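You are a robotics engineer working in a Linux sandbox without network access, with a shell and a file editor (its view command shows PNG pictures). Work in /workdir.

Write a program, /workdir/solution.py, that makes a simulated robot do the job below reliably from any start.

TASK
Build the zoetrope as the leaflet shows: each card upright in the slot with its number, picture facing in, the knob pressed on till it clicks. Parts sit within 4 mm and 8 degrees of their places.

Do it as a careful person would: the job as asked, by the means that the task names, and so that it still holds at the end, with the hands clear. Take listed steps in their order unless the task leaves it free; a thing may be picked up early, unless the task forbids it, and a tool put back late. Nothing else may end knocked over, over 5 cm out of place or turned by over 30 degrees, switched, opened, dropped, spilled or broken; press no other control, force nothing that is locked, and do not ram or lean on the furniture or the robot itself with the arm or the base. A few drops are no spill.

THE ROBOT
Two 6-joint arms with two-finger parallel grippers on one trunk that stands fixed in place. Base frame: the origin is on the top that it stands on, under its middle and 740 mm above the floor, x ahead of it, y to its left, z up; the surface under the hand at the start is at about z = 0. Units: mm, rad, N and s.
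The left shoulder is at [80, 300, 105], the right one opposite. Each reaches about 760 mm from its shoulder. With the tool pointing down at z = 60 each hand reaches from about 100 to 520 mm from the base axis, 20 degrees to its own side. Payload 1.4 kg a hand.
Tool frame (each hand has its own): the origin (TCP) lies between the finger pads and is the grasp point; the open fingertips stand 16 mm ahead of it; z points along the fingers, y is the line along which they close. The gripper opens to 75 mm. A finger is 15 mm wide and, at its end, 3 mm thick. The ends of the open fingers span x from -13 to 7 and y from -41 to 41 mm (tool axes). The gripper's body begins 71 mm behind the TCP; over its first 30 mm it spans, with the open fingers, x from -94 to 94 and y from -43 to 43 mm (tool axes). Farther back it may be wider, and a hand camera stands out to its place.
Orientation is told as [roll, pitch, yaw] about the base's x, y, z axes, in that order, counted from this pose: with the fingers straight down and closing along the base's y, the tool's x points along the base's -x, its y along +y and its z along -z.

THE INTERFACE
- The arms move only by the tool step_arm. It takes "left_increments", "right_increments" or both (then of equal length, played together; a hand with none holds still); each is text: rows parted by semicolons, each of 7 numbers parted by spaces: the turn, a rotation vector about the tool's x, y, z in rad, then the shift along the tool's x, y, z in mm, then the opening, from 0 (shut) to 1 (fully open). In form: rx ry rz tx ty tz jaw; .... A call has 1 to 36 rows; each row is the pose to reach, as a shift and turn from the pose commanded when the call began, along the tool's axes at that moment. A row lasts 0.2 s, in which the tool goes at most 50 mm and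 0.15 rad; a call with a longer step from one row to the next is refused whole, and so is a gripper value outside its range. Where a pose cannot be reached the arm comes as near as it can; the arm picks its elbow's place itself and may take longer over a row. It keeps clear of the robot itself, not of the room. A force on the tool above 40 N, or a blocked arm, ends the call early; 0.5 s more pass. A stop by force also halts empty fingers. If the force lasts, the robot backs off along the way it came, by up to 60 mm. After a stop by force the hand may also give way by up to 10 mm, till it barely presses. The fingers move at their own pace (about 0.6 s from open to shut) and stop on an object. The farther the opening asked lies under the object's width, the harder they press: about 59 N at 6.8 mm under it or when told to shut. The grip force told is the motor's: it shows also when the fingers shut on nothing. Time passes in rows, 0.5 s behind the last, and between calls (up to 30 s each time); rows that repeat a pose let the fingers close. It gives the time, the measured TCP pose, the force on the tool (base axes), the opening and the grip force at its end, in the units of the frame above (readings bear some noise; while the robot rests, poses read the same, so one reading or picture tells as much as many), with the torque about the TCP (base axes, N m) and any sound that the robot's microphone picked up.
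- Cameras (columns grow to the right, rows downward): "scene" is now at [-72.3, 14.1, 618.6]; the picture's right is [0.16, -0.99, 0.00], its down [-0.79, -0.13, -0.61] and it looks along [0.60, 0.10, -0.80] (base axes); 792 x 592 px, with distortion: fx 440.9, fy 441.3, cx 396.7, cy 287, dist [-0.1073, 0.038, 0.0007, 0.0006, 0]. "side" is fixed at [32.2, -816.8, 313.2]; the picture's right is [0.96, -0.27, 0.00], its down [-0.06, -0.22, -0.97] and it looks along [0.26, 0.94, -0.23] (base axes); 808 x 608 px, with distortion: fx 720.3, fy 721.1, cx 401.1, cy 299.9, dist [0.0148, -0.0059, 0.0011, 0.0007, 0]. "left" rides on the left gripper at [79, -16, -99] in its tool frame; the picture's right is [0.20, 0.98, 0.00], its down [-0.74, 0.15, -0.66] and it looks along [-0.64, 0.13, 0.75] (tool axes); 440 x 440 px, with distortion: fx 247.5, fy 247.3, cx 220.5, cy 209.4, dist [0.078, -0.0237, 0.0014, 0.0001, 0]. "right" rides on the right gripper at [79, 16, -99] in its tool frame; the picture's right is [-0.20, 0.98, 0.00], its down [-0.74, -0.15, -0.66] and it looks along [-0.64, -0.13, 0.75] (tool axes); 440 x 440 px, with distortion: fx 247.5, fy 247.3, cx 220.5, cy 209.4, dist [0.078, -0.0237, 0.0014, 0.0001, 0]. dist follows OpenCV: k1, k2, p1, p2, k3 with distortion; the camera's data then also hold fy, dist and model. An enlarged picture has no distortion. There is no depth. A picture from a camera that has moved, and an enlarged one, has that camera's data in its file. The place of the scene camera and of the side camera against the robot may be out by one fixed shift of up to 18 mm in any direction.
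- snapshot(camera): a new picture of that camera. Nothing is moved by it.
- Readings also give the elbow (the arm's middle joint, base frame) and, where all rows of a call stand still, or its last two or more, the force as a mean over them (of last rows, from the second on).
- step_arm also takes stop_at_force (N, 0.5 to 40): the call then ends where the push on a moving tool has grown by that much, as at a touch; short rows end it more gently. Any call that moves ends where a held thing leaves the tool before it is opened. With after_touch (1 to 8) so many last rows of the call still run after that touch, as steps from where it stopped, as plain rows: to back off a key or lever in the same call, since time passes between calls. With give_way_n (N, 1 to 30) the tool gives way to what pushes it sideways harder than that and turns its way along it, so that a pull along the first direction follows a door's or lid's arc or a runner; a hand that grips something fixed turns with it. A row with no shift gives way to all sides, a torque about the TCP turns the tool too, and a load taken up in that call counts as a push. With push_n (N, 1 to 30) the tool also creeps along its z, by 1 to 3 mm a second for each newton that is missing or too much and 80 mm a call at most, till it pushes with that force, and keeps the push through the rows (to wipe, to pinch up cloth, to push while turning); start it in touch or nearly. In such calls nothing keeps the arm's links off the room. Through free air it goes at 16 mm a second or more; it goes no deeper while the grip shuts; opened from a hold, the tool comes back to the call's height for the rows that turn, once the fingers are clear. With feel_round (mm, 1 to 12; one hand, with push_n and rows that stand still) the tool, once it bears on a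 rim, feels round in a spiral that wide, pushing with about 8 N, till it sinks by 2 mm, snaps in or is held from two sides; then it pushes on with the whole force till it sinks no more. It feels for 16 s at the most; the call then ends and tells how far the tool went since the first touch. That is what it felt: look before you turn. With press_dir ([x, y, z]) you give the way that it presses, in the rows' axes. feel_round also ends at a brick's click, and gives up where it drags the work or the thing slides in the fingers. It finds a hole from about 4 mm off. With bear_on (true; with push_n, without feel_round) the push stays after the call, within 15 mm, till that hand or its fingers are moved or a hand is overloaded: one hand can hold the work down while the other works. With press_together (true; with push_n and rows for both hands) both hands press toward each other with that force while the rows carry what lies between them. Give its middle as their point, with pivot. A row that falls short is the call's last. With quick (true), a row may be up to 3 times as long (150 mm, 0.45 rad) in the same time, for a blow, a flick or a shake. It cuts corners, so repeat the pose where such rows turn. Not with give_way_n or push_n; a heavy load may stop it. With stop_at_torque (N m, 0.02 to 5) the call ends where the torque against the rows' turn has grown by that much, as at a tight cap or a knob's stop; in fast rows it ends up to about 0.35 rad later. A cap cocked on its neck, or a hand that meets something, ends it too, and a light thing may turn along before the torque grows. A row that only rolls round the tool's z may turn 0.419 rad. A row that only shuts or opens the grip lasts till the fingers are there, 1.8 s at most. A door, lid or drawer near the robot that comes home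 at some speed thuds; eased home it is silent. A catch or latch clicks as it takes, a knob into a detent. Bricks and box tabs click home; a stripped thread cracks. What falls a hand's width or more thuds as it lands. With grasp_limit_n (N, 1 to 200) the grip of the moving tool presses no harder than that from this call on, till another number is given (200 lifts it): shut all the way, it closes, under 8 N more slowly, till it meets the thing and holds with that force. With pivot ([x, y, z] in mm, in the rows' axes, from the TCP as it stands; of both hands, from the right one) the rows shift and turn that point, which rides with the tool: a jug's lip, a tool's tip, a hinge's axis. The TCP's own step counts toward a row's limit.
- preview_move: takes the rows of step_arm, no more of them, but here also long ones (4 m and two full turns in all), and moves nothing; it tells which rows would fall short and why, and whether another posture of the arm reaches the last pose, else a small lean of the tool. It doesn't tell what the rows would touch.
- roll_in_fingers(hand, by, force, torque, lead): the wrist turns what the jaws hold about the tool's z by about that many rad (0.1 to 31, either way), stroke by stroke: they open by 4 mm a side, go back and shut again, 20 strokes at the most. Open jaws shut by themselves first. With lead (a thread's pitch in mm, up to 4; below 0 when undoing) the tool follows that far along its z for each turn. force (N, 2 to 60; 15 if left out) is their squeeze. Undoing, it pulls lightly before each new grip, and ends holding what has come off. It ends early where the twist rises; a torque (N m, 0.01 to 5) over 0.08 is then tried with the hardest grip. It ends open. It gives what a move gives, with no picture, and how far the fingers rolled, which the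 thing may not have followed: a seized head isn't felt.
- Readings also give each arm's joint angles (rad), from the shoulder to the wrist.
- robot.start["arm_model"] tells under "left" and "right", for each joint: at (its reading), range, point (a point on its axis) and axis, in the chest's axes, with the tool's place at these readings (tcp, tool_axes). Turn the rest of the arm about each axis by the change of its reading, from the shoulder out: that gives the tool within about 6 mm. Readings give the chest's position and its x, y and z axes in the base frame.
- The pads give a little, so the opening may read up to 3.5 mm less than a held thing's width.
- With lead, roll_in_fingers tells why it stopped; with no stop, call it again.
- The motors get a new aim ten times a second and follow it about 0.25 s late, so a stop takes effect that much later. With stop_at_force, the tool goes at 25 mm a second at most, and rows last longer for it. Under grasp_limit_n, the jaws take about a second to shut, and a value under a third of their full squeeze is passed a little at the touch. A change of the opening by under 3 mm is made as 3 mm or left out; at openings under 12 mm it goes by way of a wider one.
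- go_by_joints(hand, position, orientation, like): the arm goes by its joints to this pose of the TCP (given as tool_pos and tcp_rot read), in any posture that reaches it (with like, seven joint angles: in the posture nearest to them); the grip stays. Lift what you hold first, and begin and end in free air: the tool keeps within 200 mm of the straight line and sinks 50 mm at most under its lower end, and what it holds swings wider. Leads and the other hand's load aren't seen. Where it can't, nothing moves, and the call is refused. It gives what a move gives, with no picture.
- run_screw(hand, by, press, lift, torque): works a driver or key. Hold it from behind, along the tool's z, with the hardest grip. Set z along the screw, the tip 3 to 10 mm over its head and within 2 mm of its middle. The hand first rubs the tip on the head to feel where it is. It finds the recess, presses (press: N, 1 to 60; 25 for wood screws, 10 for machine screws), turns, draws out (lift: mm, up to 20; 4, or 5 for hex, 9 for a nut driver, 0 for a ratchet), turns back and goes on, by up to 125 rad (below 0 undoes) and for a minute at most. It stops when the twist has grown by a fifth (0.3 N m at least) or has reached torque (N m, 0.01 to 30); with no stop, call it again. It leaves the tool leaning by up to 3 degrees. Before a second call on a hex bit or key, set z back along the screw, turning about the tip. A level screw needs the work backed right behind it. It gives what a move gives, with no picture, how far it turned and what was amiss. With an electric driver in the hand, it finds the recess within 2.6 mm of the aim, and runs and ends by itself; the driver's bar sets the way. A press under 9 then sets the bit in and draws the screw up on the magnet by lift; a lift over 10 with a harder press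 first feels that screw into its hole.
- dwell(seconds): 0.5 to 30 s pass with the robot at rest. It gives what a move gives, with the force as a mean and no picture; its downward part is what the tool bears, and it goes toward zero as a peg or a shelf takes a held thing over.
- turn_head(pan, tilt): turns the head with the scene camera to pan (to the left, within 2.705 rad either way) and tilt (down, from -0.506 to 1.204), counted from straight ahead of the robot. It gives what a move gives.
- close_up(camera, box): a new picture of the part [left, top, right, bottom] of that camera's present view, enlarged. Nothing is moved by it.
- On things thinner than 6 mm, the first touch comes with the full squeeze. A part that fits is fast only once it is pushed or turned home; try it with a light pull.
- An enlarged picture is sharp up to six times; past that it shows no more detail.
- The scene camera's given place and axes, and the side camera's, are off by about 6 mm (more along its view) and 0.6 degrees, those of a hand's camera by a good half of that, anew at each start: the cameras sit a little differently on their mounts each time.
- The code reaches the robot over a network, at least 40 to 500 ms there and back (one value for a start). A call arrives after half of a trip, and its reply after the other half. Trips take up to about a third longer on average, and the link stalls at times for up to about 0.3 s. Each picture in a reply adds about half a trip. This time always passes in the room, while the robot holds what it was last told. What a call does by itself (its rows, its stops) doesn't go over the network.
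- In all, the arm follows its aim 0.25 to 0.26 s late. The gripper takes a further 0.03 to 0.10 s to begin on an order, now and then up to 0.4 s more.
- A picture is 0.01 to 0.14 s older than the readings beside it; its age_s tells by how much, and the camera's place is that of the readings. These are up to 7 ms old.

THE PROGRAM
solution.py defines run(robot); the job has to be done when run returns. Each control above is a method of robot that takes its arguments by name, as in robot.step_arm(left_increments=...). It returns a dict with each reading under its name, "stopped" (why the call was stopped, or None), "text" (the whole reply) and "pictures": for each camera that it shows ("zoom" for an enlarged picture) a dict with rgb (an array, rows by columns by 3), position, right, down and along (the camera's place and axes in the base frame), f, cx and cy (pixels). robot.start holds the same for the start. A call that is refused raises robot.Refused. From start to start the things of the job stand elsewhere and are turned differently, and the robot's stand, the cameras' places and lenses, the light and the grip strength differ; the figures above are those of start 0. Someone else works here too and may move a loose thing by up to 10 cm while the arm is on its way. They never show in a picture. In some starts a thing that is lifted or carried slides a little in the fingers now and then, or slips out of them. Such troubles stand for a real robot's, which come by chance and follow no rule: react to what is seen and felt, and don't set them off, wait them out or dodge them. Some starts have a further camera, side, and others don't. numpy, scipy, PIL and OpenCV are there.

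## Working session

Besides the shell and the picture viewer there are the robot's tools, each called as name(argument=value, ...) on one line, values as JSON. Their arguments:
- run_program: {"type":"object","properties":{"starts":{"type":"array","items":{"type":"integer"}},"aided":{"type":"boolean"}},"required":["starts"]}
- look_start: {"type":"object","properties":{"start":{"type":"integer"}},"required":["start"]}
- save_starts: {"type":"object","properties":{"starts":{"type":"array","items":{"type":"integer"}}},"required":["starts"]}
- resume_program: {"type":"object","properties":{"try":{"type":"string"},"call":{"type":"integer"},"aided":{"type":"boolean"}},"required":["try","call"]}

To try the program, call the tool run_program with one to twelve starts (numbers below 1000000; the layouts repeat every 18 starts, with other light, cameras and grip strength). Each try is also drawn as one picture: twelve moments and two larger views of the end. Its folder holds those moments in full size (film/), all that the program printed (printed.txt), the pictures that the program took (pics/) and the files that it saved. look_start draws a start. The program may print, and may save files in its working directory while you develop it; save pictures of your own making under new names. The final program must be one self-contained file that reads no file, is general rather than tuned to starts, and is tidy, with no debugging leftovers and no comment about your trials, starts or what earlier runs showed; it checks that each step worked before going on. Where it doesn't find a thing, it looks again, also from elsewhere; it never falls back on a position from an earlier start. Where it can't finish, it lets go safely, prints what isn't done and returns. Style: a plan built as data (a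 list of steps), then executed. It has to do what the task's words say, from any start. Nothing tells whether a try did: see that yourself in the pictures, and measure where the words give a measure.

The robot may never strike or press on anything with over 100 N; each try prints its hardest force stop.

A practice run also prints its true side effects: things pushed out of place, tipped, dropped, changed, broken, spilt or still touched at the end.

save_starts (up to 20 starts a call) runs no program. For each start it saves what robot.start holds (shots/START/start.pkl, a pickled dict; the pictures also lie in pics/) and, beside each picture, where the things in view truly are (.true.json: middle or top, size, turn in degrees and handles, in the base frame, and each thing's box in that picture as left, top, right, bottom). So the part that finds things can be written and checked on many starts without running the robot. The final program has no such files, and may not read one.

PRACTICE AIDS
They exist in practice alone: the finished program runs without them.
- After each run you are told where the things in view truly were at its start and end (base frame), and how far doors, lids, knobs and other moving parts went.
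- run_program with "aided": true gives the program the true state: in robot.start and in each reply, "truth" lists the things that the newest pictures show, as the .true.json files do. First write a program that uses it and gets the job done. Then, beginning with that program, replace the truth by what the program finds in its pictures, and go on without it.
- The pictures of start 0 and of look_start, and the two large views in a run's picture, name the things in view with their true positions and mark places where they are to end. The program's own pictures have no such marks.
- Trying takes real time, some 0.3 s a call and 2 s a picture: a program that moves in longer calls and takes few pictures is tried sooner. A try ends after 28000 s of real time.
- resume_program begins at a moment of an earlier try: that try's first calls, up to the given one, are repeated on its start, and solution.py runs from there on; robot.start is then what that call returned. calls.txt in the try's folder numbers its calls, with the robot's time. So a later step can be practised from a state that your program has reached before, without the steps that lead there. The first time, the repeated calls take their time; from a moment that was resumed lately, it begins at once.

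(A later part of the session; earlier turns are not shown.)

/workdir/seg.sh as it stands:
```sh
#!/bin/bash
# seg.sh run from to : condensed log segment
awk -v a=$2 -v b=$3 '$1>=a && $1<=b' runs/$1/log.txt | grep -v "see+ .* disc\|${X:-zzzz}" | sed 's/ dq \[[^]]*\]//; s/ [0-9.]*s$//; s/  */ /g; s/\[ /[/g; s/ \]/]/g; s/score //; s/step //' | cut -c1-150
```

```bash
cd /workdir && X="see.* stand\|see.* board\|see.* sleeve\|see.* disc\|see+" ./seg.sh 028_start59 505 657 | cut -c1-125
```

```text
505 drive left by [0.3 0.1 31.3] short [-1.4 -0.8 -0.3] F [-4.0, 2.9, -4.1] w 37.7
506 see right ring 0.79/0.74 n 346 sur 13.2 [-0.9 -0.8 2.7] [1.8 -1.1 -0.1]
506 rel ring [-0.1 -0.1 100.8] r[1.5 -0.9 0.] 0.33
506 SAVED 21 real 1663 sim 798 cpu 74
506 PICK washer right cost 5.9 lean 30 at [246.2 138. 12.7] q [1.2 0.5 1.6 0.4 -0.1 -0.2] to [352.8 25.8 133.2] [0.9 0.3 1.4 
507 drive left by [-227.6 604.7 66.6] short [2.5 1.7 1.] F [0.5, 3.5, 3.9] w 37.7
508 drive right by [96.4 299.8 -138.8] short [-0.5 -0.1 0.] F [-1.4, -2.3, 0.2] w 35.0
509 see right washer 0.82/0.81 n 137 sur 1.7 [-3.8 -1.4 6.] [0.3 0.2 -0.]
510 drive right by [-4.3 -0.6 -25.7] short [0.9 0.8 0.7] F [0.1, 0.9, 2.3] w 35.0
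511 see right washer 0.82/0.84 n 143 sur 1.5 [-1.2 0.1 -0.1] [0.3 -0.3 -0.]
512 grip right 0 -> 18.5 35.0
513 drive right by [0.4 -0.6 29.9] short [-0.1 -0.5 -0.7] F [2.0, 4.8, -0.5] w 18.5
514 see right washer 0.85/0.83 n 103 sur 0.7 [-0.7 -1.6 0.9] [-0.3 0.2 0.]
514 in hand [-0.8 -1.1 1.3] r[-0.1 -0.1 -0.]
515 drive right by [116.2 -113.6 119.6] short [0.8 1.4 1.8] F [3.7, 5.7, 3.2] w 18.5
516 drive left by [-1. -441.8 -31.7] short [-0.3 0.5 -1.] F [2.9, 0.2, 1.4] w 74.8
517 see right ring 0.85/0.86 n 244 sur 7.1 [-2.4 -1.5 1.8] [0.4 0. 0.1]
517 see right washer 0.67/0.64 n 106 sur 0.9 [-1.1 -1. 0.5] [-0.8 0.2 0.]
518 see left ring 0.76/0.74 n 356 sur 9.9 [0. 1.3 0.1] [0.3 -0.3 0.2]
518 see left washer 0.31/0.31 n 59 sur 4.8 [1.7 -3.1 0.9] [2.6 -0.6 -1.]
518 see left washer 0.48/0.47 n 76 sur 6.7 [0.5 -3.3 -6.5] [3.4 -2.7 -0.6]
519 see scene ring 0.77/0.75 n 320 sur 2.6 [-0.7 0. 0.9] [0.2 -0.3 -0.1]
519 see scene washer nothing
519 rel washer [4.2 7.3 157.1] r[-17.3 21.5 3.] 4.25
520 drive right by [-11.7 -14.8 -15.5] short [0.4 0.2 1.6] F [3.1, 2.9, 1.3] w 18.5
521 see right ring 0.06/0.14 n 152 sur 0.4 [-0.4 -0.2 0.] [-0.3 0.3 -0.1]
521 see right washer 0.42/0.36 n 102 sur 1.2 [-0.9 -0. -0.1] [-0.3 -0.8 0.1]
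522 see left ring 0.22/0.26 n 250 sur 20.0 [1.4 -0.2 0.7] [0.5 1.3 0.]
522 see left washer 0.34/0.27 n 84 sur 9.6 [-0. -2.6 -1.6] [-0.5 0.6 0.3]
522 see left washer 0.32/0.28 n 150 sur 8.3 [5.1 8.3 4.6] [-0.6 -0.2 -0.1]
523 see scene ring 0.76/0.75 n 243 sur 3.7 [-0.8 -0.6 0.5] [-0. -0.2 -0.1]
523 see scene washer 0.37/0.27 n 56 sur 6.6 [0.1 4. 11.3] [-0.1 -0.6 -0.2]
523 rel washer [3.8 2.7 153.1] r[-0.1 -0.7 0.] 3.51
524 drive right by [-3.8 -2.5 -9.8] short [0.5 0.3 0.8] F [2.9, 3.6, 1.0] w 18.5
525 see right ring 0.24/0.14 n 142 sur 7.5 [-1.4 0.7 0.] [1.4 1.2 -0.]
525 see right washer 0.35/0.33 n 103 sur 1.0 [-0.4 0.2 0.] [-0.5 -0.2 0.]
526 see left ring 0.74/0.75 n 251 sur 0.8 [-0.2 0.4 0.2] [0. 0. 0.]
526 see left washer 0.36/0.29 n 75 sur 4.8 [-3.8 -1.5 4.2] [-0.4 0.8 0.1]
526 see left washer 0.22/0.21 n 143 sur 6.8 [7.2 6.3 -3.1] [-0.4 1.1 -0.]
527 see scene ring 0.76/0.74 n 231 sur 1.4 [-0.6 -0.3 0.6] [0. 0. -0.]
527 see scene washer 0.37/0.26 n 51 sur 9.1 [6.3 3.1 8.5] [-0.3 -0.2 -0.1]
527 rel washer [6.8 2.9 149.7] r[-0.3 -0.4 -0.] 4.82
528 drive right by [-7. -2.8 -6.4] short [-0.1 -0.4 0.1] F [3.4, 3.1, 1.5] w 18.5
529 see right ring 0.23/0.13 n 159 sur 13.9 [-6.2 -1. 10.1] [0.7 -0.9 0.1]
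529 see right washer 0.40/0.37 n 102 sur 0.7 [-0.2 0.3 0.] [-0.3 -0.2 0.]
530 see left ring 0.70/0.75 n 256 sur 1.0 [-0.3 0.5 0.2] [0. 0. 0.]
530 see left washer 0.34/0.28 n 69 sur 7.7 [-3.3 -2.8 3.1] [0.1 0.6 0.]
530 see left washer 0.25/0.22 n 135 sur 6.4 [8.4 4.2 -4.7] [-0.2 1.8 -0.]
531 see scene ring 0.72/0.71 n 230 sur 2.0 [-0.9 -0.2 0.7] [-0. -0. -0.]
531 see scene washer 0.38/0.22 n 51 sur 0.9 [-0.7 2.2 4.] [-0.3 -0.1 0.]
531 rel washer [0.8 2.6 145.4] r[-0.2 -0.1 -0.] 5.86
532 drive right by [-0.9 -2.5 -2.3] short [0.1 0.1 -0.8] F [2.5, 3.5, 1.3] w 18.5
533 see right ring 0.10/0.08 n 157 sur 1.7 [-0.4 -0.7 0.2] [-0.1 0.6 0.2]
533 see right washer 0.41/0.35 n 95 sur 0.6 [-0.8 -0.9 -0.1] [0.1 -0.3 0.]
534 see left ring 0.69/0.76 n 254 sur 0.6 [-0.3 0.4 0.2] [0. 0. 0.]
534 see left washer 0.19/0.12 n 84 sur 13.5 [-4.2 1.5 2.7] [-0.5 -0.3 -0.3]
534 see left washer 0.23/0.25 n 122 sur 5.4 [5. 5.1 -2.4] [-0.3 1.3 0.]
535 see scene ring 0.70/0.69 n 235 sur 1.6 [-0.7 -0.2 0.6] [-0. -0. -0.]
535 see scene washer 0.36/0.22 n 56 sur 1.0 [0. 3.4 1.2] [-0.2 0.2 0.]
535 rel washer [4.6 2.8 141.5] r[-0.5 -1.1 -0.] 3.57
536 drive right by [-4.9 -2.4 -10.9] short [0.3 -0.1 -0.3] F [2.8, 4.6, 0.9] w 18.5
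537 see right ring 0.02/0.01 n 116 sur 7.3 [-1.8 -1.4 4.1] [-0.6 -0.3 0.]
537 see right washer 0.45/0.32 n 82 sur 1.3 [-1.5 -1.4 -0.1] [-0.2 -0.4 0.1]
538 see left ring 0.72/0.76 n 222 sur 0.8 [-0.3 0.4 0.2] [-0. 0. -0.]
538 see left washer 0.19/0.09 n 48 sur 13.6 [3.4 -0.3 -5.8] [0.9 1.8 -0.1]
538 see left washer 0.40/0.42 n 68 sur 15.0 [-3.3 12.2 -8.9] [-0.9 -0.1 0.1]
539 see scene ring 0.69/0.63 n 223 sur 0.6 [-0.5 -0.1 0.4] [-0. -0. -0.]
539 see scene washer 0.38/0.28 n 56 sur 7.6 [-9.8 2.5 -0.7] [1. -1.6 0.1]
539 rel washer [-4.7 2.4 123.6] r[0.6 -1.2 0.] 3.80
539 PRINT put the washer on the spindle: the washer slid past the spindle
540 drive right by [0.4 -0.7 34.9] short [-1.3 -1.4 -3.3] F [-0.7, -1.1, -3.4] w 18.5
541 drive right by [-2.8 4.9 -1.5] short [-1.1 -1.3 -2.] F [-1.8, -3.7, -2.5] w 18.5
542 see right ring 0.27/0.13 n 282 sur 27.4 [2.3 0.5 11.4] [0.8 -3.7 -0.1]
542 see right washer 0.67/0.51 n 87 sur 0.7 [-1. -0.4 -0.3] [0.1 0.7 0.]
543 see left ring 0.76/0.75 n 356 sur 0.3 [-0.2 0.2 0.] [0. 0. 0.1]
543 see left washer 0.43/0.27 n 92 sur 7.9 [2.5 3.7 1.9] [-0.5 -2.6 -0.]
544 see scene ring 0.77/0.76 n 195 sur 0.8 [-0.6 -0.2 0.6] [-0. 0. 0.]
544 see scene washer nothing
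544 rel washer [3.8 4.8 163.9] r[0.4 -1.6 0.] 2.77
545 drive right by [-3.9 -4.2 -19.9] short [0.1 0.2 -0.4] F [1.1, 1.4, 1.1] w 18.5
546 see right ring 0.20/0.13 n 150 sur 13.5 [5.4 -2.5 1.3] [0. -1. -0.4]
546 see right washer 0.35/0.23 n 108 sur 2.0 [-1.8 -0.9 0.1] [0. 0.4 -0.]
547 see left ring 0.74/0.78 n 259 sur 0.7 [-0.3 0.4 0.2] [0. 0. -0.]
547 see left washer nothing
548 see scene ring 0.75/0.76 n 183 sur 0.7 [-0.5 -0.2 0.5] [-0. 0. -0.]
548 see scene washer nothing
548 rel washer [-9.7 -6.1 144.6] r[1.3 -5.6 0.1] 3.14
549 drive right by [10.8 6.1 0.7] short [-0.2 -1.3 -1.] F [-3.6, -3.0, -2.6] w 18.5
550 see right ring 0.23/0.08 n 131 sur 1.8 [-0.4 -0.6 -0.1] [-1. 0.6 -0.5]
550 see right washer 0.36/0.34 n 84 sur 9.9 [3.1 1.4 -0.6] [2.3 -0.1 0.6]
551 see left ring 0.74/0.77 n 261 sur 0.7 [-0.3 0.4 0.2] [0. 0. -0.]
551 see left washer 0.14/0.14 n 47 sur 0.1 [0.9 0. -0.2] [-0. -0. -0.]
551 see left washer 0.24/0.22 n 73 sur 1.9 [1.4 0.1 -5.] [-0.3 0. -0.2]
552 see scene ring 0.79/0.79 n 181 sur 0.8 [-0.5 -0.2 0.5] [-0. 0. 0.1]
552 see scene washer nothing
552 rel washer [-6.1 3.9 144.4] r[12.6 -16.7 1.4] 4.39
553 drive right by [9.3 -0.7 3.2] short [-0. -0.1 -0.6] F [-3.6, -3.2, -3.4] w 18.5
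554 see right ring 0.08/0.09 n 125 sur 1.7 [-1.3 -0.8 1.5] [0.6 -0.6 -0.6]
554 see right washer 0.81/0.77 n 105 sur 0.6 [0.9 0.3 -0.4] [0.2 0. 0.]
555 see left ring 0.78/0.81 n 263 sur 0.6 [-0.3 0.3 0.2] [0. 0. 0.]
555 see left washer 0.30/0.21 n 66 sur 17.8 [5.7 2.5 -9.8] [1. -3. -0.3]
555 see left washer 0.51/0.47 n 79 sur 17.8 [8.2 11.7 7.] [-0.8 0.7 -0.1]
556 see scene ring 0.70/0.69 n 227 sur 1.3 [-0.7 -0.2 0.7] [-0. -0. 0.1]
556 see scene washer 0.25/0.19 n 50 sur 0.7 [0.8 -2.4 1.6] [-0.2 -0.1 -0.1]
556 see scene washer 0.33/0.31 n 128 sur 14.0 [-20.7 -10.4 3.6] [-0.8 1.3 -0.]
556 rel washer [-3. -6.1 144.1] r[0.4 -0.1 -0.] 6.12
557 drive right by [2.9 6.3 -0.8] short [1. 1.1 1.5] F [2.5, 1.7, 2.3] w 18.5
558 see right ring 0.82/0.86 n 159 sur 23.1 [17.1 13.5 4.8] [0.4 -3.1 0.9]
558 see right washer 0.78/0.74 n 105 sur 0.5 [0.7 0.2 -0.3] [0.1 -0.4 -0.]
559 see left ring 0.78/0.80 n 247 sur 0.6 [-0.3 0.3 0.2] [0. 0. 0.]
559 see left washer 0.73/0.71 n 46 sur 15.3 [-1.4 4.6 0.5] [-1.1 0.8 -0.4]
560 see scene ring 0.78/0.79 n 213 sur 1.1 [-0.6 -0.2 0.4] [-0. -0.1 0.1]
560 see scene washer 0.67/0.59 n 53 sur 1.6 [-1.1 0.1 1.4] [-0.5 0.9 0.]
560 rel washer [-12.8 -13.4 135.7] r[-1.4 3.5 0.1] 0.36
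561 drive right by [11.5 12.9 -4.5] short [7.4 9.1 4.6] F [-1.6, -2.4, 2.8] w 18.5
562 see right ring 0.87/0.87 n 47 sur 1.1 [0.2 0.1 -0.3] [-0.2 0.2 0.1]
562 see right washer 0.82/0.77 n 105 sur 2.3 [-1.4 -0.7 0.8] [0.2 -0.6 -0.]
563 see left ring 0.80/0.80 n 235 sur 2.3 [-0.4 0.5 -0.3] [0.1 0.1 0.]
563 see left washer 0.47/0.43 n 78 sur 1.9 [-4.4 3.6 1.6] [-0.4 -0.1 -0.1]
563 rel washer [-8.6 -9.9 127.3] r[-2.1 1.7 0.] 0.30
563 PRINT put the washer on the spindle: the washer slid past the spindle
564 drive right by [0.4 -0.7 35.1] short [-0.6 -1.1 -0.7] F [1.2, 0.6, 1.1] w 18.5
565 drive right by [7.3 6.6 -1.6] short [-0.4 -0.5 -1.] F [-2.7, -2.0, -3.5] w 18.5
566 see right ring 0.86/0.86 n 253 sur 18.7 [-1.9 -1.6 2.9] [-0.2 0.2 -0.2]
566 see right washer 0.68/0.65 n 102 sur 0.9 [-0.5 -0.8 0.2] [-0.2 0.8 0.]
566 rel washer [-1.8 1. 162.4] r[-0.1 0.3 0.] 0.77
567 drive right by [1.6 -0.8 -19.2] short [0.1 1.7 0.7] F [0.3, 2.0, 1.0] w 18.5
568 see right ring 0.85/0.86 n 97 sur 1.9 [-0.4 -0.4 1.2] [-0. 0.1 0.1]
568 see right washer 0.73/0.65 n 105 sur 1.6 [-1.2 -0.8 0.7] [0.3 -0.5 -0.]
569 see left ring 0.80/0.82 n 262 sur 2.2 [-0. 0.3 0.6] [0. -0.1 0.]
569 see left washer 0.96/0.95 n 23 sur 4.5 [2.1 0.1 -1.1] [0. -0.8 -0.]
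569 rel washer [0.1 -0.4 140.9] r[-0. -0.4 0.] 0.30
570 drive right by [-0.1 0.6 -10.8] short [0.4 -0.3 0.3] F [2.9, 3.2, 3.1] w 18.5
571 see right ring 0.87/0.83 n 67 sur 1.0 [-0.5 -0.5 0.2] [-0. 0.1 0.]
571 see right washer 0.82/0.81 n 93 sur 1.6 [-1.4 -1. 0.8] [0.2 -0.3 -0.]
572 see left ring 0.84/0.84 n 240 sur 2.2 [-0.5 0.5 -0.3] [0.1 0.1 -0.]
572 see left washer 0.92/0.92 n 25 sur 0.6 [-0.2 0.3 -0.2] [-0. -0.2 -0.]
572 rel washer [0.3 -0.1 129.9] r[0.2 -0.2 0.] 0.28
573 drive right by [-0.2 0.2 -4.5] short [0.9 -0.7 -2.] F [-3.1, -2.6, 4.8] w 18.5
574 grip right 31.5 -> 31.6 0.1
575 drive right by [0.3 -0.6 30.] short [0. -1.1 -0.5] F [0.5, 1.9, 1.6] w 31.6
576 see right ring 0.84/0.80 n 237 sur 8.1 [-1.3 -1. 1.8] [-0.1 -0. -0.]
576 see right washer 0.90/0.91 n 120 sur 6.2 [-1.9 -1.9 4.4] [1. -0.9 0.]
576 rel washer [0.1 -0.2 125.] r[0.4 -0.3 0.] 0.40
576 SAVED 22 real 1869 sim 912 cpu 89
576 PICK knob right cost 4.8 lean 35 at [179.3 133.5 1.2] q [1.3 0.3 1.9 0.2 0. -0.1] to [352.8 25.3 141.4] [0.9 0.2 1.5 0.8 
577 drive left by [4.3 444.9 30.8] short [-0. 0.8 0.2] F [-0.5, -1.9, -1.6] w 74.8
578 drive right by [-182.1 108.6 -106.] short [2.2 0.2 1.2] F [-0.5, -1.8, 1.5] w 39.6
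579 see right knob 0.83/0.84 n 129 sur 1.5 [-2. 0.7 -2.1] [0.2 -0.3 0.]
580 drive right by [-0.6 1.1 -35.8] short [-0.1 0.2 0.5] F [-0.7, -4.8, -0.4] w 39.6
581 see right knob 0.82/0.84 n 132 sur 1.0 [1.1 0.1 -0.3] [0.3 -0.4 0.]
582 grip right 0 -> 23.3 35.0
583 drive right by [0.4 -0.6 29.9] short [-0.2 -0.9 0.1] F [0.6, 1.1, -2.8] w 23.3
584 see right knob 0.90/0.92 n 98 sur 2.1 [-0.9 1.2 0.6] [0.2 -0.3 0.]
584 in hand [0. -0.1 0.6] r[0.3 -0.4 0.2]
585 drive right by [183. -110.4 134.9] short [-1.6 -0.3 -0.9] F [1.5, 0.7, 0.7] w 23.3
586 drive left by [-4.9 -445. -32.8] short [-0.4 0.6 -0.2] F [1.2, -0.6, 1.7] w 74.8
587 see right ring 0.80/0.67 n 215 sur 12.9 [-2.4 -1.8 2.8] [-0.4 0.4 -0.1]
587 see right washer 0.91/0.92 n 116 sur 2.0 [-1.5 -1.1 1.6] [0.7 -0.4 0.]
587 see right knob 0.80/0.80 n 97 sur 0.8 [1. 0.7 -0.7] [0.2 0.1 -0.]
588 see left ring 0.78/0.76 n 341 sur 2.8 [-0.5 0.6 -0.2] [-0.1 -0. 0.3]
588 see left washer 0.86/0.86 n 133 sur 1.1 [-1.7 1.6 0.6] [0.5 -0.2 -0.]
588 see left knob 0.84/0.85 n 98 sur 1.0 [1.9 -0.7 -0.7] [-0.5 -0.1 0.]
588 rel knob [2.5 2.3 160.9] r[0.3 -0.2 -0.] 0.33
589 drive right by [-2.6 -1.8 -17.8] short [0.5 0.5 -0.1] F [2.5, 2.9, 4.0] w 23.3
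590 see right ring 0.85/0.84 n 113 sur 1.3 [-0.5 -0.3 1.] [-0.1 -0. 0.]
590 see right washer 0.87/0.89 n 118 sur 3.0 [-2. -1.4 1.6] [0.9 -0.4 -0.]
590 see right knob 0.82/0.82 n 97 sur 1.4 [-0.2 -0. 0.3] [0.1 0. -0.]
591 see left ring 0.83/0.83 n 229 sur 2.1 [-0.8 0.8 0.4] [0.1 0. -0.2]
591 see left washer 0.88/0.89 n 135 sur 3.2 [-3.8 3.1 1.6] [0.9 -0.5 -0.]
591 see left knob 0.87/0.89 n 96 sur 0.7 [-0.3 0.5 0.2] [-0.2 -0.1 0.]
591 rel knob [-0.4 -0.7 142.5] r[-0.1 0.3 0.] 0.27
592 drive right by [0.1 0.8 -9.] short [0. -0.1 0.1] F [3.8, 4.7, 2.4] w 23.3
593 see right ring 0.85/0.85 n 92 sur 1.5 [-0.4 -0.3 0.6] [-0.2 -0. 0.1]
593 see right washer 0.84/0.86 n 99 sur 1.8 [-1.8 -1.3 1.3] [0.4 -0.1 0.]
593 see right knob 0.76/0.75 n 74 sur 1.2 [-0.3 -0. 0.2] [0.3 0.1 -0.]
594 see left ring 0.83/0.83 n 249 sur 1.3 [-0.6 0.6 0.3] [0.1 0. -0.1]
594 see left washer 0.79/0.82 n 114 sur 2.6 [-3.8 3.1 1.6] [0.5 -0.3 -0.]
594 see left knob 0.91/0.92 n 66 sur 0.7 [-1. 0.8 0.5] [-0.1 0.1 0.]
594 rel knob [-0. -0.2 133.1] r[0. 0. -0.] 0.25
595 drive right by [0. 0.2 0.4] short [-0.4 -0.2 -0.5] F [-4.1, -4.5, -3.4] w 23.3
596 grip right 0 -> 23.0 57.8
596 BEAR right knob tilt 34
596 rel knob [-0.6 0.4 134.7] r[0.1 0.2 0.] 0.43
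597 drive right by [-0. 0.1 -4.2] short [-0.8 0.9 0.3] F [-0.4, -0.4, 12.0] w 23.0
598 drive right by [-0.8 0.9 0.3] short [-0.2 0.2 1.6] F [-0.5, -1.7, 16.5] w 23.0
599 drive right by [-0.2 0.2 1.6] short [-0.5 0.3 3.6] F [-4.8, -5.2, 17.8] w 23.0
600 drive right by [-0.5 0.3 3.6] short [0.5 0.6 8.7] F [-3.5, -2.9, 22.1] w 23.0
601 drive right by [0. -0. 1.5] short [-1.7 -0.8 -7.] F [-5.2, -4.3, 3.0] w 23.0
602 grip right 36.0 -> 35.9 0.1
603 drive right by [0.3 -0.6 30.] short [-0.2 -0.5 -1.] F [-2.9, -4.5, -3.3] w 35.9
604 drive right by [-206. -186.1 2.8] short [0.1 0.1 -0.2] F [1.6, 0.8, 2.3] w 75.0
605 drive left by [229.6 -162.8 6.7] short [-0.9 0.2 -0.5] F [-1.6, 2.2, 0.2] w 0.5
606 see left knob 0.76/0.76 n 119 sur 1.6 [-0.6 0.6 0.2] [0.9 -0.8 -0.1]
607 drive left by [-2.2 -0. -29.4] short [-0.8 0.3 -1.] F [-0.6, 1.2, 0.4] w 0.5
608 see left knob 0.78/0.79 n 109 sur 1.1 [-0.6 -0.6 0.2] [0.6 0.2 -0.1]
608 BEAR left None tilt 35
608 rel knob [-0. -0. 133.6] r[0.4 -0.2 -0.] 1.95
609 drive left by [-0. -0. -3.1] short [-0.7 -0.5 -0.8] F [-1.3, 1.2, 13.7] w 0.5
610 drive left by [-0.7 -0.5 -0.8] short [-1. -0.4 0.2] F [-2.5, 2.5, 18.0] w 0.5
611 drive left by [-1. -0.4 0.2] short [-8.1 5.8 6.1] F [3.3, -1.3, 6.1] w 0.5
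612 drive left by [0. 0. 1.5] short [-2. 0.6 -1.3] F [-3.9, 2.8, -2.2] w 0.5
613 drive left by [0.3 0.1 30.] short [-0.3 -0.1 0.6] F [-3.3, 2.9, -3.9] w 0.5
614 see left ring 0.77/0.59 n 173 sur 1.0 [0.8 0.3 0.3] [-0.4 0. 0.6]
614 see left washer 0.83/0.82 n 84 sur 4.6 [-1.3 0.9 1.2] [-0.4 -0.7 -0.1]
614 see left knob 0.68/0.66 n 104 sur 1.3 [0.6 -0.4 -0.7] [0.4 -0.2 0.]
614 rel knob [-0.1 -0.2 133.1] r[0.8 -0.3 -0.] 0.41
615 see right ring 0.81/0.76 n 328 sur 9.4 [-3.4 -2.6 2.4] [-0.1 -0.1 0.]
615 see right washer 0.80/0.83 n 120 sur 2.4 [-3.3 -2.4 1.4] [0.2 -0.3 0.]
615 see right knob 0.91/0.91 n 115 sur 0.4 [-0.3 -0.3 0.2] [0.5 -0.2 -0.]
615 rel knob [-0. -0.2 133.2] r[1.1 -0.4 -0.] 0.39
615 PRINT press the knob on till it clicks: the knob is not down on its seat
616 grip left 13.5 -> 13.4 0.1
617 drive left by [0.3 0.1 35.] short [-0.2 -0.2 -0.1] F [-4.0, 3.3, -5.4] w 13.4
618 drive left by [-241.3 170.6 -37.3] short [0. -0.7 0.6] F [0.0, -0.3, 0.7] w 75.0
619 drive right by [208.8 185.6 13.8] short [0.3 0.1 -0.6] F [-2.0, -0.9, -1.0] w 0.0
620 see right knob 0.79/0.78 n 105 sur 0.8 [0.3 -2. -0.3] [0.7 -0. 0.5]
621 drive right by [0.5 -1.9 -30.1] short [0.2 0.5 -1.6] F [0.3, 0.3, 2.1] w 0.0
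622 see right knob 0.76/0.79 n 116 sur 0.7 [0.5 0. 0.6] [-0.4 0.4 -0.1]
622 BEAR right None tilt 35
622 rel knob [-0. -0.3 133.2] r[1.2 -0.3 -0.] 1.55
623 drive right by [-0. 0. -2.7] short [0.2 0.2 0.] F [-3.9, -2.7, 8.2] w 0.0
624 drive right by [0.2 0.2 0.] short [1.3 -0.7 1.3] F [-5.1, -5.4, 12.9] w 0.0
625 drive right by [1.3 -0.7 1.3] short [0.6 0.2 3.6] F [-4.0, -3.4, 20.6] w 0.0
626 drive right by [0.6 0.2 3.6] short [0.5 0.2 8.2] F [-5.1, -5.0, 21.0] w 0.0
627 drive right by [0. -0. 1.5] short [-1.9 -1.9 -7.4] F [-4.8, -4.2, 5.7] w 0.0
628 drive right by [0.3 -0.5 30.1] short [-0.9 -0.6 -0.3] F [-2.6, -3.8, -2.2] w 0.0
629 see right ring 0.86/0.78 n 172 sur 3.2 [-1.1 -1.2 -0.6] [-0.2 0. -0.3]
629 see right washer 0.90/0.91 n 87 sur 3.9 [-1.6 -2. 2.2] [0.8 -0.5 -0.]
629 see right knob 0.74/0.72 n 104 sur 0.5 [0.1 0.1 -0.7] [0.1 -0.2 0.]
629 rel knob [-0. -0.3 133.] r[1.2 -0.3 -0.] 0.55
629 PRINT press the knob on till it clicks: the knob didn't click
630 grip right 13.0 -> 12.9 0.1
631 drive right by [0.4 -0.6 35.1] short [-0.1 0.6 2.6] F [4.2, 4.6, 3.8] w 12.9
632 drive right by [-139.2 -244.1 -49.8] short [0.4 1.1 0.] F [0.5, 1.2, 2.2] w 75.0
633 drive left by [229.9 -162.6 7.5] short [0.3 0.7 -0.7] F [-0.9, 0.0, 0.3] w 0.3
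634 see left knob 0.79/0.79 n 107 sur 0.3 [0.9 0.8 0.6] [-0.4 -0. -0.]
635 drive left by [1.1 2. -29.2] short [-0.5 1.2 -0.9] F [3.6, -2.5, 4.8] w 0.3
636 see left knob 0.76/0.78 n 98 sur 0.7 [-0.3 -0.9 -0.] [0.3 0.3 -0.4]
636 BEAR left None tilt 35
636 rel knob [-0. -0.3 132.9] r[1.3 -0.3 -0.] 0.54
637 drive left by [-0. -0. -2.4] short [-0.1 1.7 -0.] F [-4.0, 3.2, 7.4] w 0.3
638 drive left by [-0.1 1.7 -0.] short [-0.9 2.2 1.1] F [-3.2, 4.2, 13.4] w 0.3
639 drive left by [-0.9 2.2 1.1] short [-2.9 3.6 3.8] F [-4.0, 3.1, 15.3] w 0.3
640 STOPPED stopped in row 3 (left hand): the force on the tool passed its limit at 40 N (the readings are from after the sto
640 TEXT heard: snap | stops so far: 1, the hardest at 40 N | stopped in row 3 (left hand): the force on the tool passed its 
641 TEXT stops so far: 1, the hardest at 40 N ['stopped', 'text', 'stops so far', 'pictures']
641 drive left by [0. 0. 1.5] short [-0.8 1.4 0.7] F [-3.6, 3.4, 1.7] w 0.3
642 TEXT stops so far: 1, the hardest at 40 N ['stopped', 'text', 'stops so far', 'pictures']
642 drive left by [0.2 0.1 30.] short [0.2 -0.5 5.1] F [1.9, -0.9, 2.2] w 0.3
643 see left ring 0.75/0.62 n 172 sur 34.8 [-0.1 -0.3 -2.9] [-1.7 1.2 0.3]
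643 see left washer 0.82/0.83 n 85 sur 6.6 [-1.1 0.6 0.8] [-0.5 -0.6 0.1]
643 see left knob 0.74/0.72 n 107 sur 4.1 [0.4 -0.2 0.3] [0.2 -0.1 -0.]
643 rel knob [-0.1 -0.6 133.5] r[1.5 -0.6 -0.] 0.24
644 see right ring nothing
644 see right washer 0.62/0.66 n 129 sur 15.7 [-3.9 -5.6 0.5] [-0.4 -0.2 0.]
644 see right knob 0.89/0.89 n 115 sur 0.3 [-0.4 -0.8 0.2] [-0.5 -0. -0.1]
644 rel knob [-0.1 -0.6 133.5] r[1.3 -0.6 -0.] 0.39
644 PRINT press the knob on till it clicks: the knob is not down on its seat
645 TEXT stops so far: 1, the hardest at 40 N ['stopped', 'text', 'stops so far', 'pictures']
645 grip left 13.3 -> 13.3 0.0
646 TEXT stops so far: 1, the hardest at 40 N ['stopped', 'text', 'stops so far', 'pictures']
646 drive left by [0.3 0.1 35.] short [0.9 -0.1 5.1] F [1.5, -0.7, 2.6] w 13.3
647 TEXT stops so far: 1, the hardest at 40 N ['stopped', 'text', 'stops so far', 'pictures']
648 see left ring 0.81/0.61 n 164 sur 1.8 [1. 0.6 0.3] [0.5 -0.4 0.2]
648 see left washer 0.90/0.89 n 81 sur 5.8 [-1.7 1.4 1.9] [-0.7 -0.2 0.]
648 see left knob 0.71/0.71 n 114 sur 0.4 [0.1 0.1 0.1] [-0.4 0.1 -0.1]
648 rel knob [0.1 -0.5 133.6] r[1. -0.5 -0.] 0.57
649 see right ring 0.84/0.82 n 336 sur 12.3 [-2.1 -3. 1.1] [-0.2 0.1 -0.]
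649 see right washer 0.67/0.73 n 121 sur 5.9 [-4.5 -7.1 2.1] [-0.3 -0. -0.]
649 see right knob 0.86/0.87 n 136 sur 0.5 [-1.4 -2.3 0.6] [-0.2 -0. -0.1]
649 rel knob [0. -0.6 133.4] r[0.9 -0.5 -0.] 0.41
649 PRINT press the knob on till it clicks: the knob is not down on its seat
650 see left ring 0.79/0.56 n 166 sur 0.8 [0.1 0. 0.1] [0.2 -0.1 0.]
650 see left washer 0.91/0.91 n 79 sur 2.8 [-1.2 1.3 2.] [-0.5 -0. 0.]
650 see left knob 0.71/0.68 n 103 sur 0.4 [0.2 -0.4 -0.2] [-0.5 0.2 -0.2]
650 rel knob [0. -0.6 133.6] r[0.5 -0.3 0.] 0.57
651 see right ring 0.83/0.81 n 336 sur 10.5 [-1.8 -2.6 0.9] [-0.1 0. -0.]
651 see right washer 0.64/0.68 n 128 sur 4.9 [-4.3 -6.9 2.1] [-0.3 0.1 0.]
651 see right knob 0.84/0.86 n 135 sur 0.5 [-1.4 -2.2 0.5] [0.1 -0.1 -0.1]
651 rel knob [-0. -0.6 133.3] r[0.5 -0.4 0.] 0.41
651 PRINT press the knob on till it clicks: the knob is not down on its seat
652 see left ring 0.79/0.54 n 166 sur 0.7 [0.1 0. 0.1] [0.1 -0. 0.]
652 see left washer 0.91/0.91 n 81 sur 1.6 [-0.9 1. 2.1] [-0.2 0. 0.]
652 see left knob 0.72/0.72 n 117 sur 0.2 [0.1 -0.2 -0.1] [-0.2 0.3 -0.]
652 rel knob [-0. -0.7 133.4] r[0.4 -0.2 -0.] 0.56
653 see right ring 0.84/0.82 n 336 sur 8.6 [-1.6 -2.3 0.9] [-0.1 0. -0.]
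653 see right washer 0.77/0.81 n 120 sur 1.3 [-2.8 -4.4 1.5] [-0.2 0.2 0.]
653 see right knob 0.84/0.86 n 135 sur 0.5 [-1.3 -2.2 0.6] [0.1 -0.2 0.1]
653 rel knob [-0.1 -0.7 133.2] r[0.5 -0.3 0.] 0.41
653 PRINT press the knob on till it clicks: the knob is not down on its seat
654 see left ring 0.79/0.55 n 166 sur 0.5 [0.1 0. 0.] [0.1 -0. 0.]
654 see left washer 0.92/0.91 n 80 sur 1.2 [-0.9 1.2 2.] [-0.2 -0. 0.]
654 see left knob 0.74/0.74 n 120 sur 0.1 [0.1 -0.1 -0.1] [-0. 0.2 0.2]
654 rel knob [-0.1 -0.7 133.3] r[0.4 -0.2 -0.] 0.55
655 see right ring 0.84/0.82 n 336 sur 7.3 [-1.4 -2.1 0.8] [-0.1 0. -0.]
655 see right washer 0.74/0.79 n 120 sur 1.4 [-2.9 -4.6 1.6] [-0.4 0.2 0.]
655 see right knob 0.84/0.86 n 135 sur 0.5 [-1.3 -2.1 0.6] [0.1 -0.2 -0.1]
655 rel knob [-0.1 -0.7 133.2] r[0.4 -0.3 0.] 0.40
655 PRINT press the knob on till it clicks: the knob is not down on its seat
656 see left ring 0.79/0.55 n 166 sur 0.4 [0.1 0. 0.] [0.1 -0. -0.]
656 see left washer 0.91/0.91 n 80 sur 1.2 [-0.9 1.2 2.] [-0.1 -0. 0.]
656 see left knob 0.72/0.72 n 119 sur 0.1 [0.1 -0.1 -0.1] [-0.1 0.2 0.1]
656 rel knob [-0.1 -0.7 133.2] r[0.3 -0.2 -0.] 0.55
657 see right ring 0.84/0.82 n 336 sur 6.4 [-1.3 -1.9 0.7] [-0.1 0. -0.]
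657 see right washer 0.74/0.79 n 120 sur 1.4 [-2.9 -4.6 1.6] [-0.3 0.2 0.]
657 see right knob 0.85/0.87 n 135 sur 0.5 [-1.3 -2.1 0.6] [0.1 -0.2 -0.1]
657 rel knob [-0.2 -0.7 133.1] r[0.4 -0.3 0.] 0.40
657 PRINT press the knob on till it clicks: the knob is not down on its seat
657 SAVED 23 real 2226 sim 1049 cpu 95
657 PRINT Not done: press the knob on till it clicks; check the finished zoetrope
```

```bash
cd /workdir && cat src/g_eyes.py src/c_fit.py
```

```text
# ---------------------------------------------------------------- keeping known things in sight

class Eyes(Rig):
    """Takes pictures and corrects the belief by the outlines that they show."""

    def picture(self, camera, X=None, margin=0.0):
        """A new view, enlarged to hold the points X with a margin (mm) where that pays."""
        K, dist, size = self.lenses[camera]
        if X is not None:
            Y = apply(inv(self.at(camera + " camera")), X)
            depth = np.maximum(Y[:, 2:], 30)
            xy = np.clip(np.vstack([(Y[:, :2] + s * margin) / depth for s in (-1, 1)]), -1.1, 1.1)
            uv = cv2.projectPoints(np.insert(xy, 2, 1, axis=1), np.zeros(3), np.zeros(3), K, dist)[0][:, 0].clip(0, size)
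            half = size * max(1 / 6, (np.ptp(uv, axis=0) / size).max()) / 2
            if half[0] < 0.45 * size[0]:
                middle = np.clip((uv.min(0) + uv.max(0)) / 2, half, size - half)
                box = [int(v) for v in (*(middle - half), *(middle + half))]
                return View(self.robot.close_up(camera=camera, box=box)["pictures"]["zoom"], camera)
        return View(self.robot.snapshot(camera=camera)["pictures"][camera], camera)

    def screens(self, camera, name=None):
        """All that may hide a thing from a camera, or be mirrored in a glossy card, as (frame in the camera's, shape, margin)."""
        mirrored = (HOLDER, PARTS["disc"].shape) if name in CARDS and name in self.belief.shape and tilt(self.at(name)) < 0.6 else ()
        screens = [(T, body, 6.0 if body in mirrored else 1.0) for T, body in self.things((name, "board"))]
        for side in SIDES:
            hand, *rest = self.arm_bodies(side)
            screens += [(*hand, 1.0 if side in (camera, self.belief.parent.get(name)) else 4.0)] * (name != side)
            screens += [(*body, 4.0) for body in rest[2 * (side == camera):]]
        eye = inv(self.at(camera + " camera"))
        return [(eye @ T, body, grow) for T, body, grow in screens]

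    def visibility(self, camera, name, shape):
        """A function that tells which points of a thing, at a pose in the camera's frame, nothing else hides."""
        screens = self.screens(camera, name)
        middles = np.array([apply(T, body.middle) for T, body, _ in screens])
        radii = np.array([body.radius + grow + shape.radius for _, body, grow in screens])

        def visible(M, P):
            aim, seen = apply(M, shape.middle), np.ones(len(P), bool)
            apart = np.linalg.norm(middles - np.clip(middles @ aim / (aim @ aim), 0, 1)[:, None] * aim, axis=1)
            for T, body, grow in (screens[k] for k in np.flatnonzero(apart < radii)):
                X, eye = apply(inv(T) @ M, P), inv(T)[:3, 3]
                for solid in body.solids:
                    seen &= ~solid.hides(X, eye, grow)
            return seen
        return visible

    def in_view(self, view, name):
        """The share of a thing that a view should show."""
        M, shape = self.belief.between(view.camera + " camera", name)[0], self.belief.shape[name]
        return (view.shows(view.pixels(apply(M, shape.cloud))) & self.visibility(view.camera, name, shape)(M, shape.cloud)).mean()

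    def facing(self, camera, name):
        """How squarely a camera sees a card's front or back, 0 to 1."""
        return abs(unit(self.belief.between(name, camera + " camera")[0][:3, 3] - PARTS[name].shape.middle)[0])

    def match(self, view, name, shape, guesses=(np.eye(4),), slack=0):
        """The best match of a thing's outline from some guessed moves of it, with that guess and the match's noise."""
        M, J = self.belief.between(view.camera + " camera", name)
        visible, options = self.visibility(view.camera, name, shape), []

        def outline(pose):
            edges = shape.outline(inv(pose)[:3, 3])
            seen = visible(pose, edges[0])
            return [column[seen] for column in edges]

        for guess in guesses:
            eye, size = inv(M @ guess)[:3, 3], min(shape.radius, 80)
            far, A, rates = math.dist(eye, shape.middle), adjoint(pointing(shape.middle, eye)), adjoint(inv(guess)) @ J
            noise = A @ doubt_of(0.002 + 0.12 / size, (0.08 + far / 4000, 0.08 + far / 4000, 0.2 + 0.14 * far / size)) @ A.T
            found = match_outline(view, M @ guess, rates @ self.belief.P @ rates.T + noise + slack, outline)
            if found and found.count >= 16 and found.surprise < 40:
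                options.append((found, guess, noise))
        return max(options, key=lambda option: option[0].merit, default=(None, None, None))

    def adopt(self, view, name, found, guess, noise, slack=0):
        self.belief.shift(name, guess, slack)
        self.belief.learn(self.belief.between(view.camera + " camera", name)[1], found.information, found.pull, noise)
        if name in PARTS and self.belief.parent[name] in ("board", "disc"):
            self.keep_above_ground(name)

    def keep_above_ground(self, name):
        """Corrects a belief by which a part reaches into what it lies on."""
        cloud, T = PARTS[name].shape.cloud, self.at(name)
        depth = self.floor(apply(T, cloud), -6) - apply(T, cloud)[:, 2]
        if self.belief.parent[name] == "disc":
            x, y, z = apply(self.belief.place[name], cloud).T
            depth = np.where((np.abs(np.hypot(x, y) - NUMBER_RADIUS) < 5) & (z > 0), DISC_TOP - z, depth)
        if depth.max() > 1:
            rate = np.concatenate([np.cross(cloud[depth.argmax()], T[2, :3]), T[2, :3]])
            self.belief.learn(self.belief.between(self.belief.parent[name], name)[1], 4 * np.outer(rate, rate), 4 * rate * depth.max(), 0)

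    def slippage(self, name):
        """The doubt that a slide between the pads leaves about a held part."""
        A = adjoint(inv(self.belief.place[name]) @ frame(None, PAD))
        return A @ doubt_of((0.02, 0.07, 0.02), (4, 0.4, 4)) @ A.T

    def leeway(self, name):
        """How a part may have moved unnoticed: some guesses, and the doubt about each."""
        parent = self.belief.parent[name]
        if parent in SIDES:
            pads = inv(self.belief.place[name]) @ frame(None, PAD)
            return [pads @ frame(rot(EY * turn)) @ inv(pads) for turn in (0, -0.15, 0.15, -0.33, 0.33)], 1.5 * self.slippage(name)
        if parent == "stand":
            return [frame()], doubt_of((0.02, 0.02, 0.03), (0.5, 0.5, 8))
        if parent == "disc":
            return [frame(rot(EX * turn)) for turn in (0, -0.2, 0.2)], doubt_of(0.06, (1, 2, 5))
        return [frame()], doubt_of(0.05, (8, 8, 2))

    def sight(self, view, name, least=0.36, may_have_moved=True):
        """Corrects the belief by a thing's outline in a view. Gives how well that fits (0..1), and 0 if it isn't there."""
        shape = hand_shape(self.arms[name].width) if name in SIDES else self.belief.shape[name]
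        found, guess, noise = self.match(view, name, shape)
        slack, others, contrast = 0, [], 0.75 if shape.pattern else 1.0
        if found and shape.pattern:
            turn, fit = pattern_turn(view, found.M, shape.pattern, self.visibility(view.camera, name, shape))
            turn = wrap(turn, PARTS[name].period)
            if fit > 0.5 and abs(turn) > 0.025:
                others.append(([spun(turn + found.step[2])], doubt_of((0, 0, 0.03), 0), 0.0))
        if name in CARDS:
            telling = not found or self.facing(view.camera, name) > 0.2
        else:
            telling = self.belief.parent[name] not in SIDES.keys() - {view.camera}
        fits = found and found.score > 0.7 * contrast and found.surprise < 14
        if name in PARTS and name != "stand" and may_have_moved and telling and not fits:
            others.append((*self.leeway(name), 0.1))
        for guesses, doubt, lead in others:
            second, *rest = self.match(view, name, shape, guesses, doubt)
            plain = second and second.count > (70 if name in CARDS else 40) and second.closure > 0.45
            if plain and second.merit - lead > max(0.4, found.merit if found else 0):
                found, (guess, noise), slack = second, rest, doubt
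        if not found or found.score - 0.008 * max(found.surprise - 14, 0) < least * contrast:
            return 0.0
        self.adopt(view, name, found, guess, noise, slack)
        return found.score

    def view_of(self, camera, *names, frame_by=None):
        X = points_of((self.at(name), self.belief.shape[name]) for name in names) if frame_by is None else frame_by
        return self.picture(camera, X, 8 + 3 * max(self.belief.deviation(camera + " camera", name) for name in names))

    def look(self, camera, *names, frame_by=None):
        """Takes one picture of some things and gives the names of those that it shows."""
        view = self.view_of(camera, *names, frame_by=frame_by)
        return [name for name in names if self.sight(view, name)]

    def take_bearings(self, camera):
        """A wide view, in which the camera has checked its own place by known things."""
        view = self.picture(camera)
        marks = [name for name in ("ring", "disc", *CARDS) if camera in SIDES and name in self.belief.shape and not self.holder(name)]
        for name in ["stand", "board"] + [name for name in marks if self.in_view(view, name) > 0.6][:4]:
            if name in self.belief.shape:
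                self.sight(view, name, 0.6)
        return view


def twisted(step):
    return frame(rot(step[:3]), step[3:])


def adjoint(T):
    """Carries a small motion (turn, shift) from a frame's own axes to its parent's."""
    R, A = T[:3, :3], np.zeros((6, 6))
    A[:3, :3] = A[3:, 3:] = R
    A[3:, :3] = np.cross(T[:3, 3], R.T).T
    return A


def pixel_rates(view, M, P):
    """How the pixels of a part's points move with a small motion of the part in its own frame."""
    Y = apply(M, P)
    g = np.zeros((len(P), 2, 3))
    g[:, 0, 0], g[:, 1, 1] = view.f[0] / Y[:, 2], view.f[1] / Y[:, 2]
    g[:, :, 2] = -view.f * Y[:, :2] / Y[:, 2:] ** 2
    g = g @ M[:3, :3]
    return np.concatenate([np.cross(P[:, None], g), g], -1)


@dataclass
class Match:
    """What one picture tells of a part's pose M in the camera's frame, as a correction to the expected pose."""
    M: np.ndarray
    step: np.ndarray
    information: np.ndarray
    pull: np.ndarray
    score: float            # the share of the outline that lies on edges
    closure: float          # the same, with each side of the outline counting alike and a missing one dearly
    count: int
    surprise: float

    @property
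    def merit(self):
        return self.score - 0.003 * self.surprise


def settle_outline(view, M, cov, outline, step, doubt):
    """Draws an outline onto the picture's edges from a first guess."""
    prior = np.linalg.inv(cov + 1e-10 * np.eye(6))
    doubts = [max(1.0, doubt * 0.62 ** k) for k in range(int(math.log(max(doubt, 1)) / 0.478) + 4)]
    for k, doubt in enumerate(doubts):
        now = M @ twisted(step)
        if k in (0, len(doubts) - 3):
            edges = outline(now)
        Y, uv, n = image_edges(view, now, *edges[:3])
        seen = view.shows(uv) & (Y[:, 2] > 30)
        if seen.sum() < 8:
            return None
        offset, clear = find_edges(view, uv[seen], n[seen], edges[3][seen], doubt)
        J = np.einsum("ni,nij->nj", n[seen], pixel_rates(view, now, edges[0][seen]))
        J = np.hstack([J[:, :3] @ rot(-step[:3] / 2), J[:, 3:] @ rot(-step[:3])])
        noise = np.hypot(0.4, 0.12 * view.f[0] / Y[seen, 2])
        wanted = offset + J @ step
        for _ in range(4):
            miss = wanted - J @ step
            weight = clear / (1 + (miss / (0.8 * doubt + noise)) ** 2) ** 2
            weight = weight / noise ** 2 * min(1, 40 / seen.sum()) / doubt
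            information, pull = J.T @ (J * weight[:, None]), J.T @ (weight * wanted)
            step = np.linalg.solve(information + prior, pull)
    hit = clear * (np.abs(wanted - J @ step) < 0.5 + 1.5 * noise)
    sides = np.maximum(n[seen] @ circle(1, 0, 8)[:, :2].T, 0) ** 8
    closure = np.exp(np.average(np.log(hit @ sides / (sides.sum(0) + 1e-9) + 0.1), weights=np.minimum(sides.sum(0), 3))) - 0.1
    return Match(M @ twisted(step), step, information, pull, hit.mean(), closure, len(hit), step @ prior @ step)


def match_outline(view, M, cov, outline, tries=3):
    """Finds a part expected at M, give or take `cov`; `outline` gives its visible edges for a pose."""
    P, D, O, cues = outline(M)
    if len(P) < 8:
        return None
    Y, uv, n = image_edges(view, M, P, D, O)
    near = view.shows(uv, -40) & (Y[:, 2] > 30)
    if near.sum() < 8:
        return None
    rates = pixel_rates(view, M, P[near])
    mean = rates.mean(0)
    spread = mean @ cov @ mean.T
    gain = cov @ mean.T @ np.linalg.inv(spread + 0.25 * np.eye(2))
    J = np.einsum("ni,nij->nj", n[near], rates)
    slack = math.sqrt(max(np.mean(dots(J @ (cov - gain @ mean @ cov), J)), 0))
    shifts, cell = likely_shifts(view, uv[near], n[near], cues[near], spread, min(slack, 0.04 * np.ptp(uv[near], axis=0).max()), tries)
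    found = [settle_outline(view, M, cov, outline, gain @ shift, max(1.5, cell, slack)) for shift in shifts]
    return max(filter(None, found), key=lambda m: m.merit, default=None)


def pattern_turn(view, M, pattern, visible):
    """The turn about its axis that lays a red part's pattern on the picture, and how well it fits then (0..1)."""
    X, pale = pattern
    uv = view.pixels(apply(M, X))
    seen = view.shows(uv) & visible(M, X.reshape(-1, 3)).reshape(pale.shape)
    if seen.mean() < 0.2:
        return 0.0, 0.0
    rgb = sample(view.blurred(0.8), uv) + 4
    shade = rgb[..., 1] / (rgb[..., 0] + rgb[..., 1])
    shade = (shade - shade[seen].mean()) * seen

    def slide(a, b):
        return np.fft.irfft(np.fft.rfft(a) * np.fft.rfft(b).conj()).sum(0)

    spread = slide(seen, pale ** 2) - slide(seen, pale) ** 2 / seen.sum()
    fit = slide(shade, pale) / np.sqrt((shade ** 2).sum() * np.maximum(spread, 0.3 * spread.max()) + 1e-9)
    return wrap(2 * math.pi * fit.argmax() / len(fit)), float(fit.max())
```

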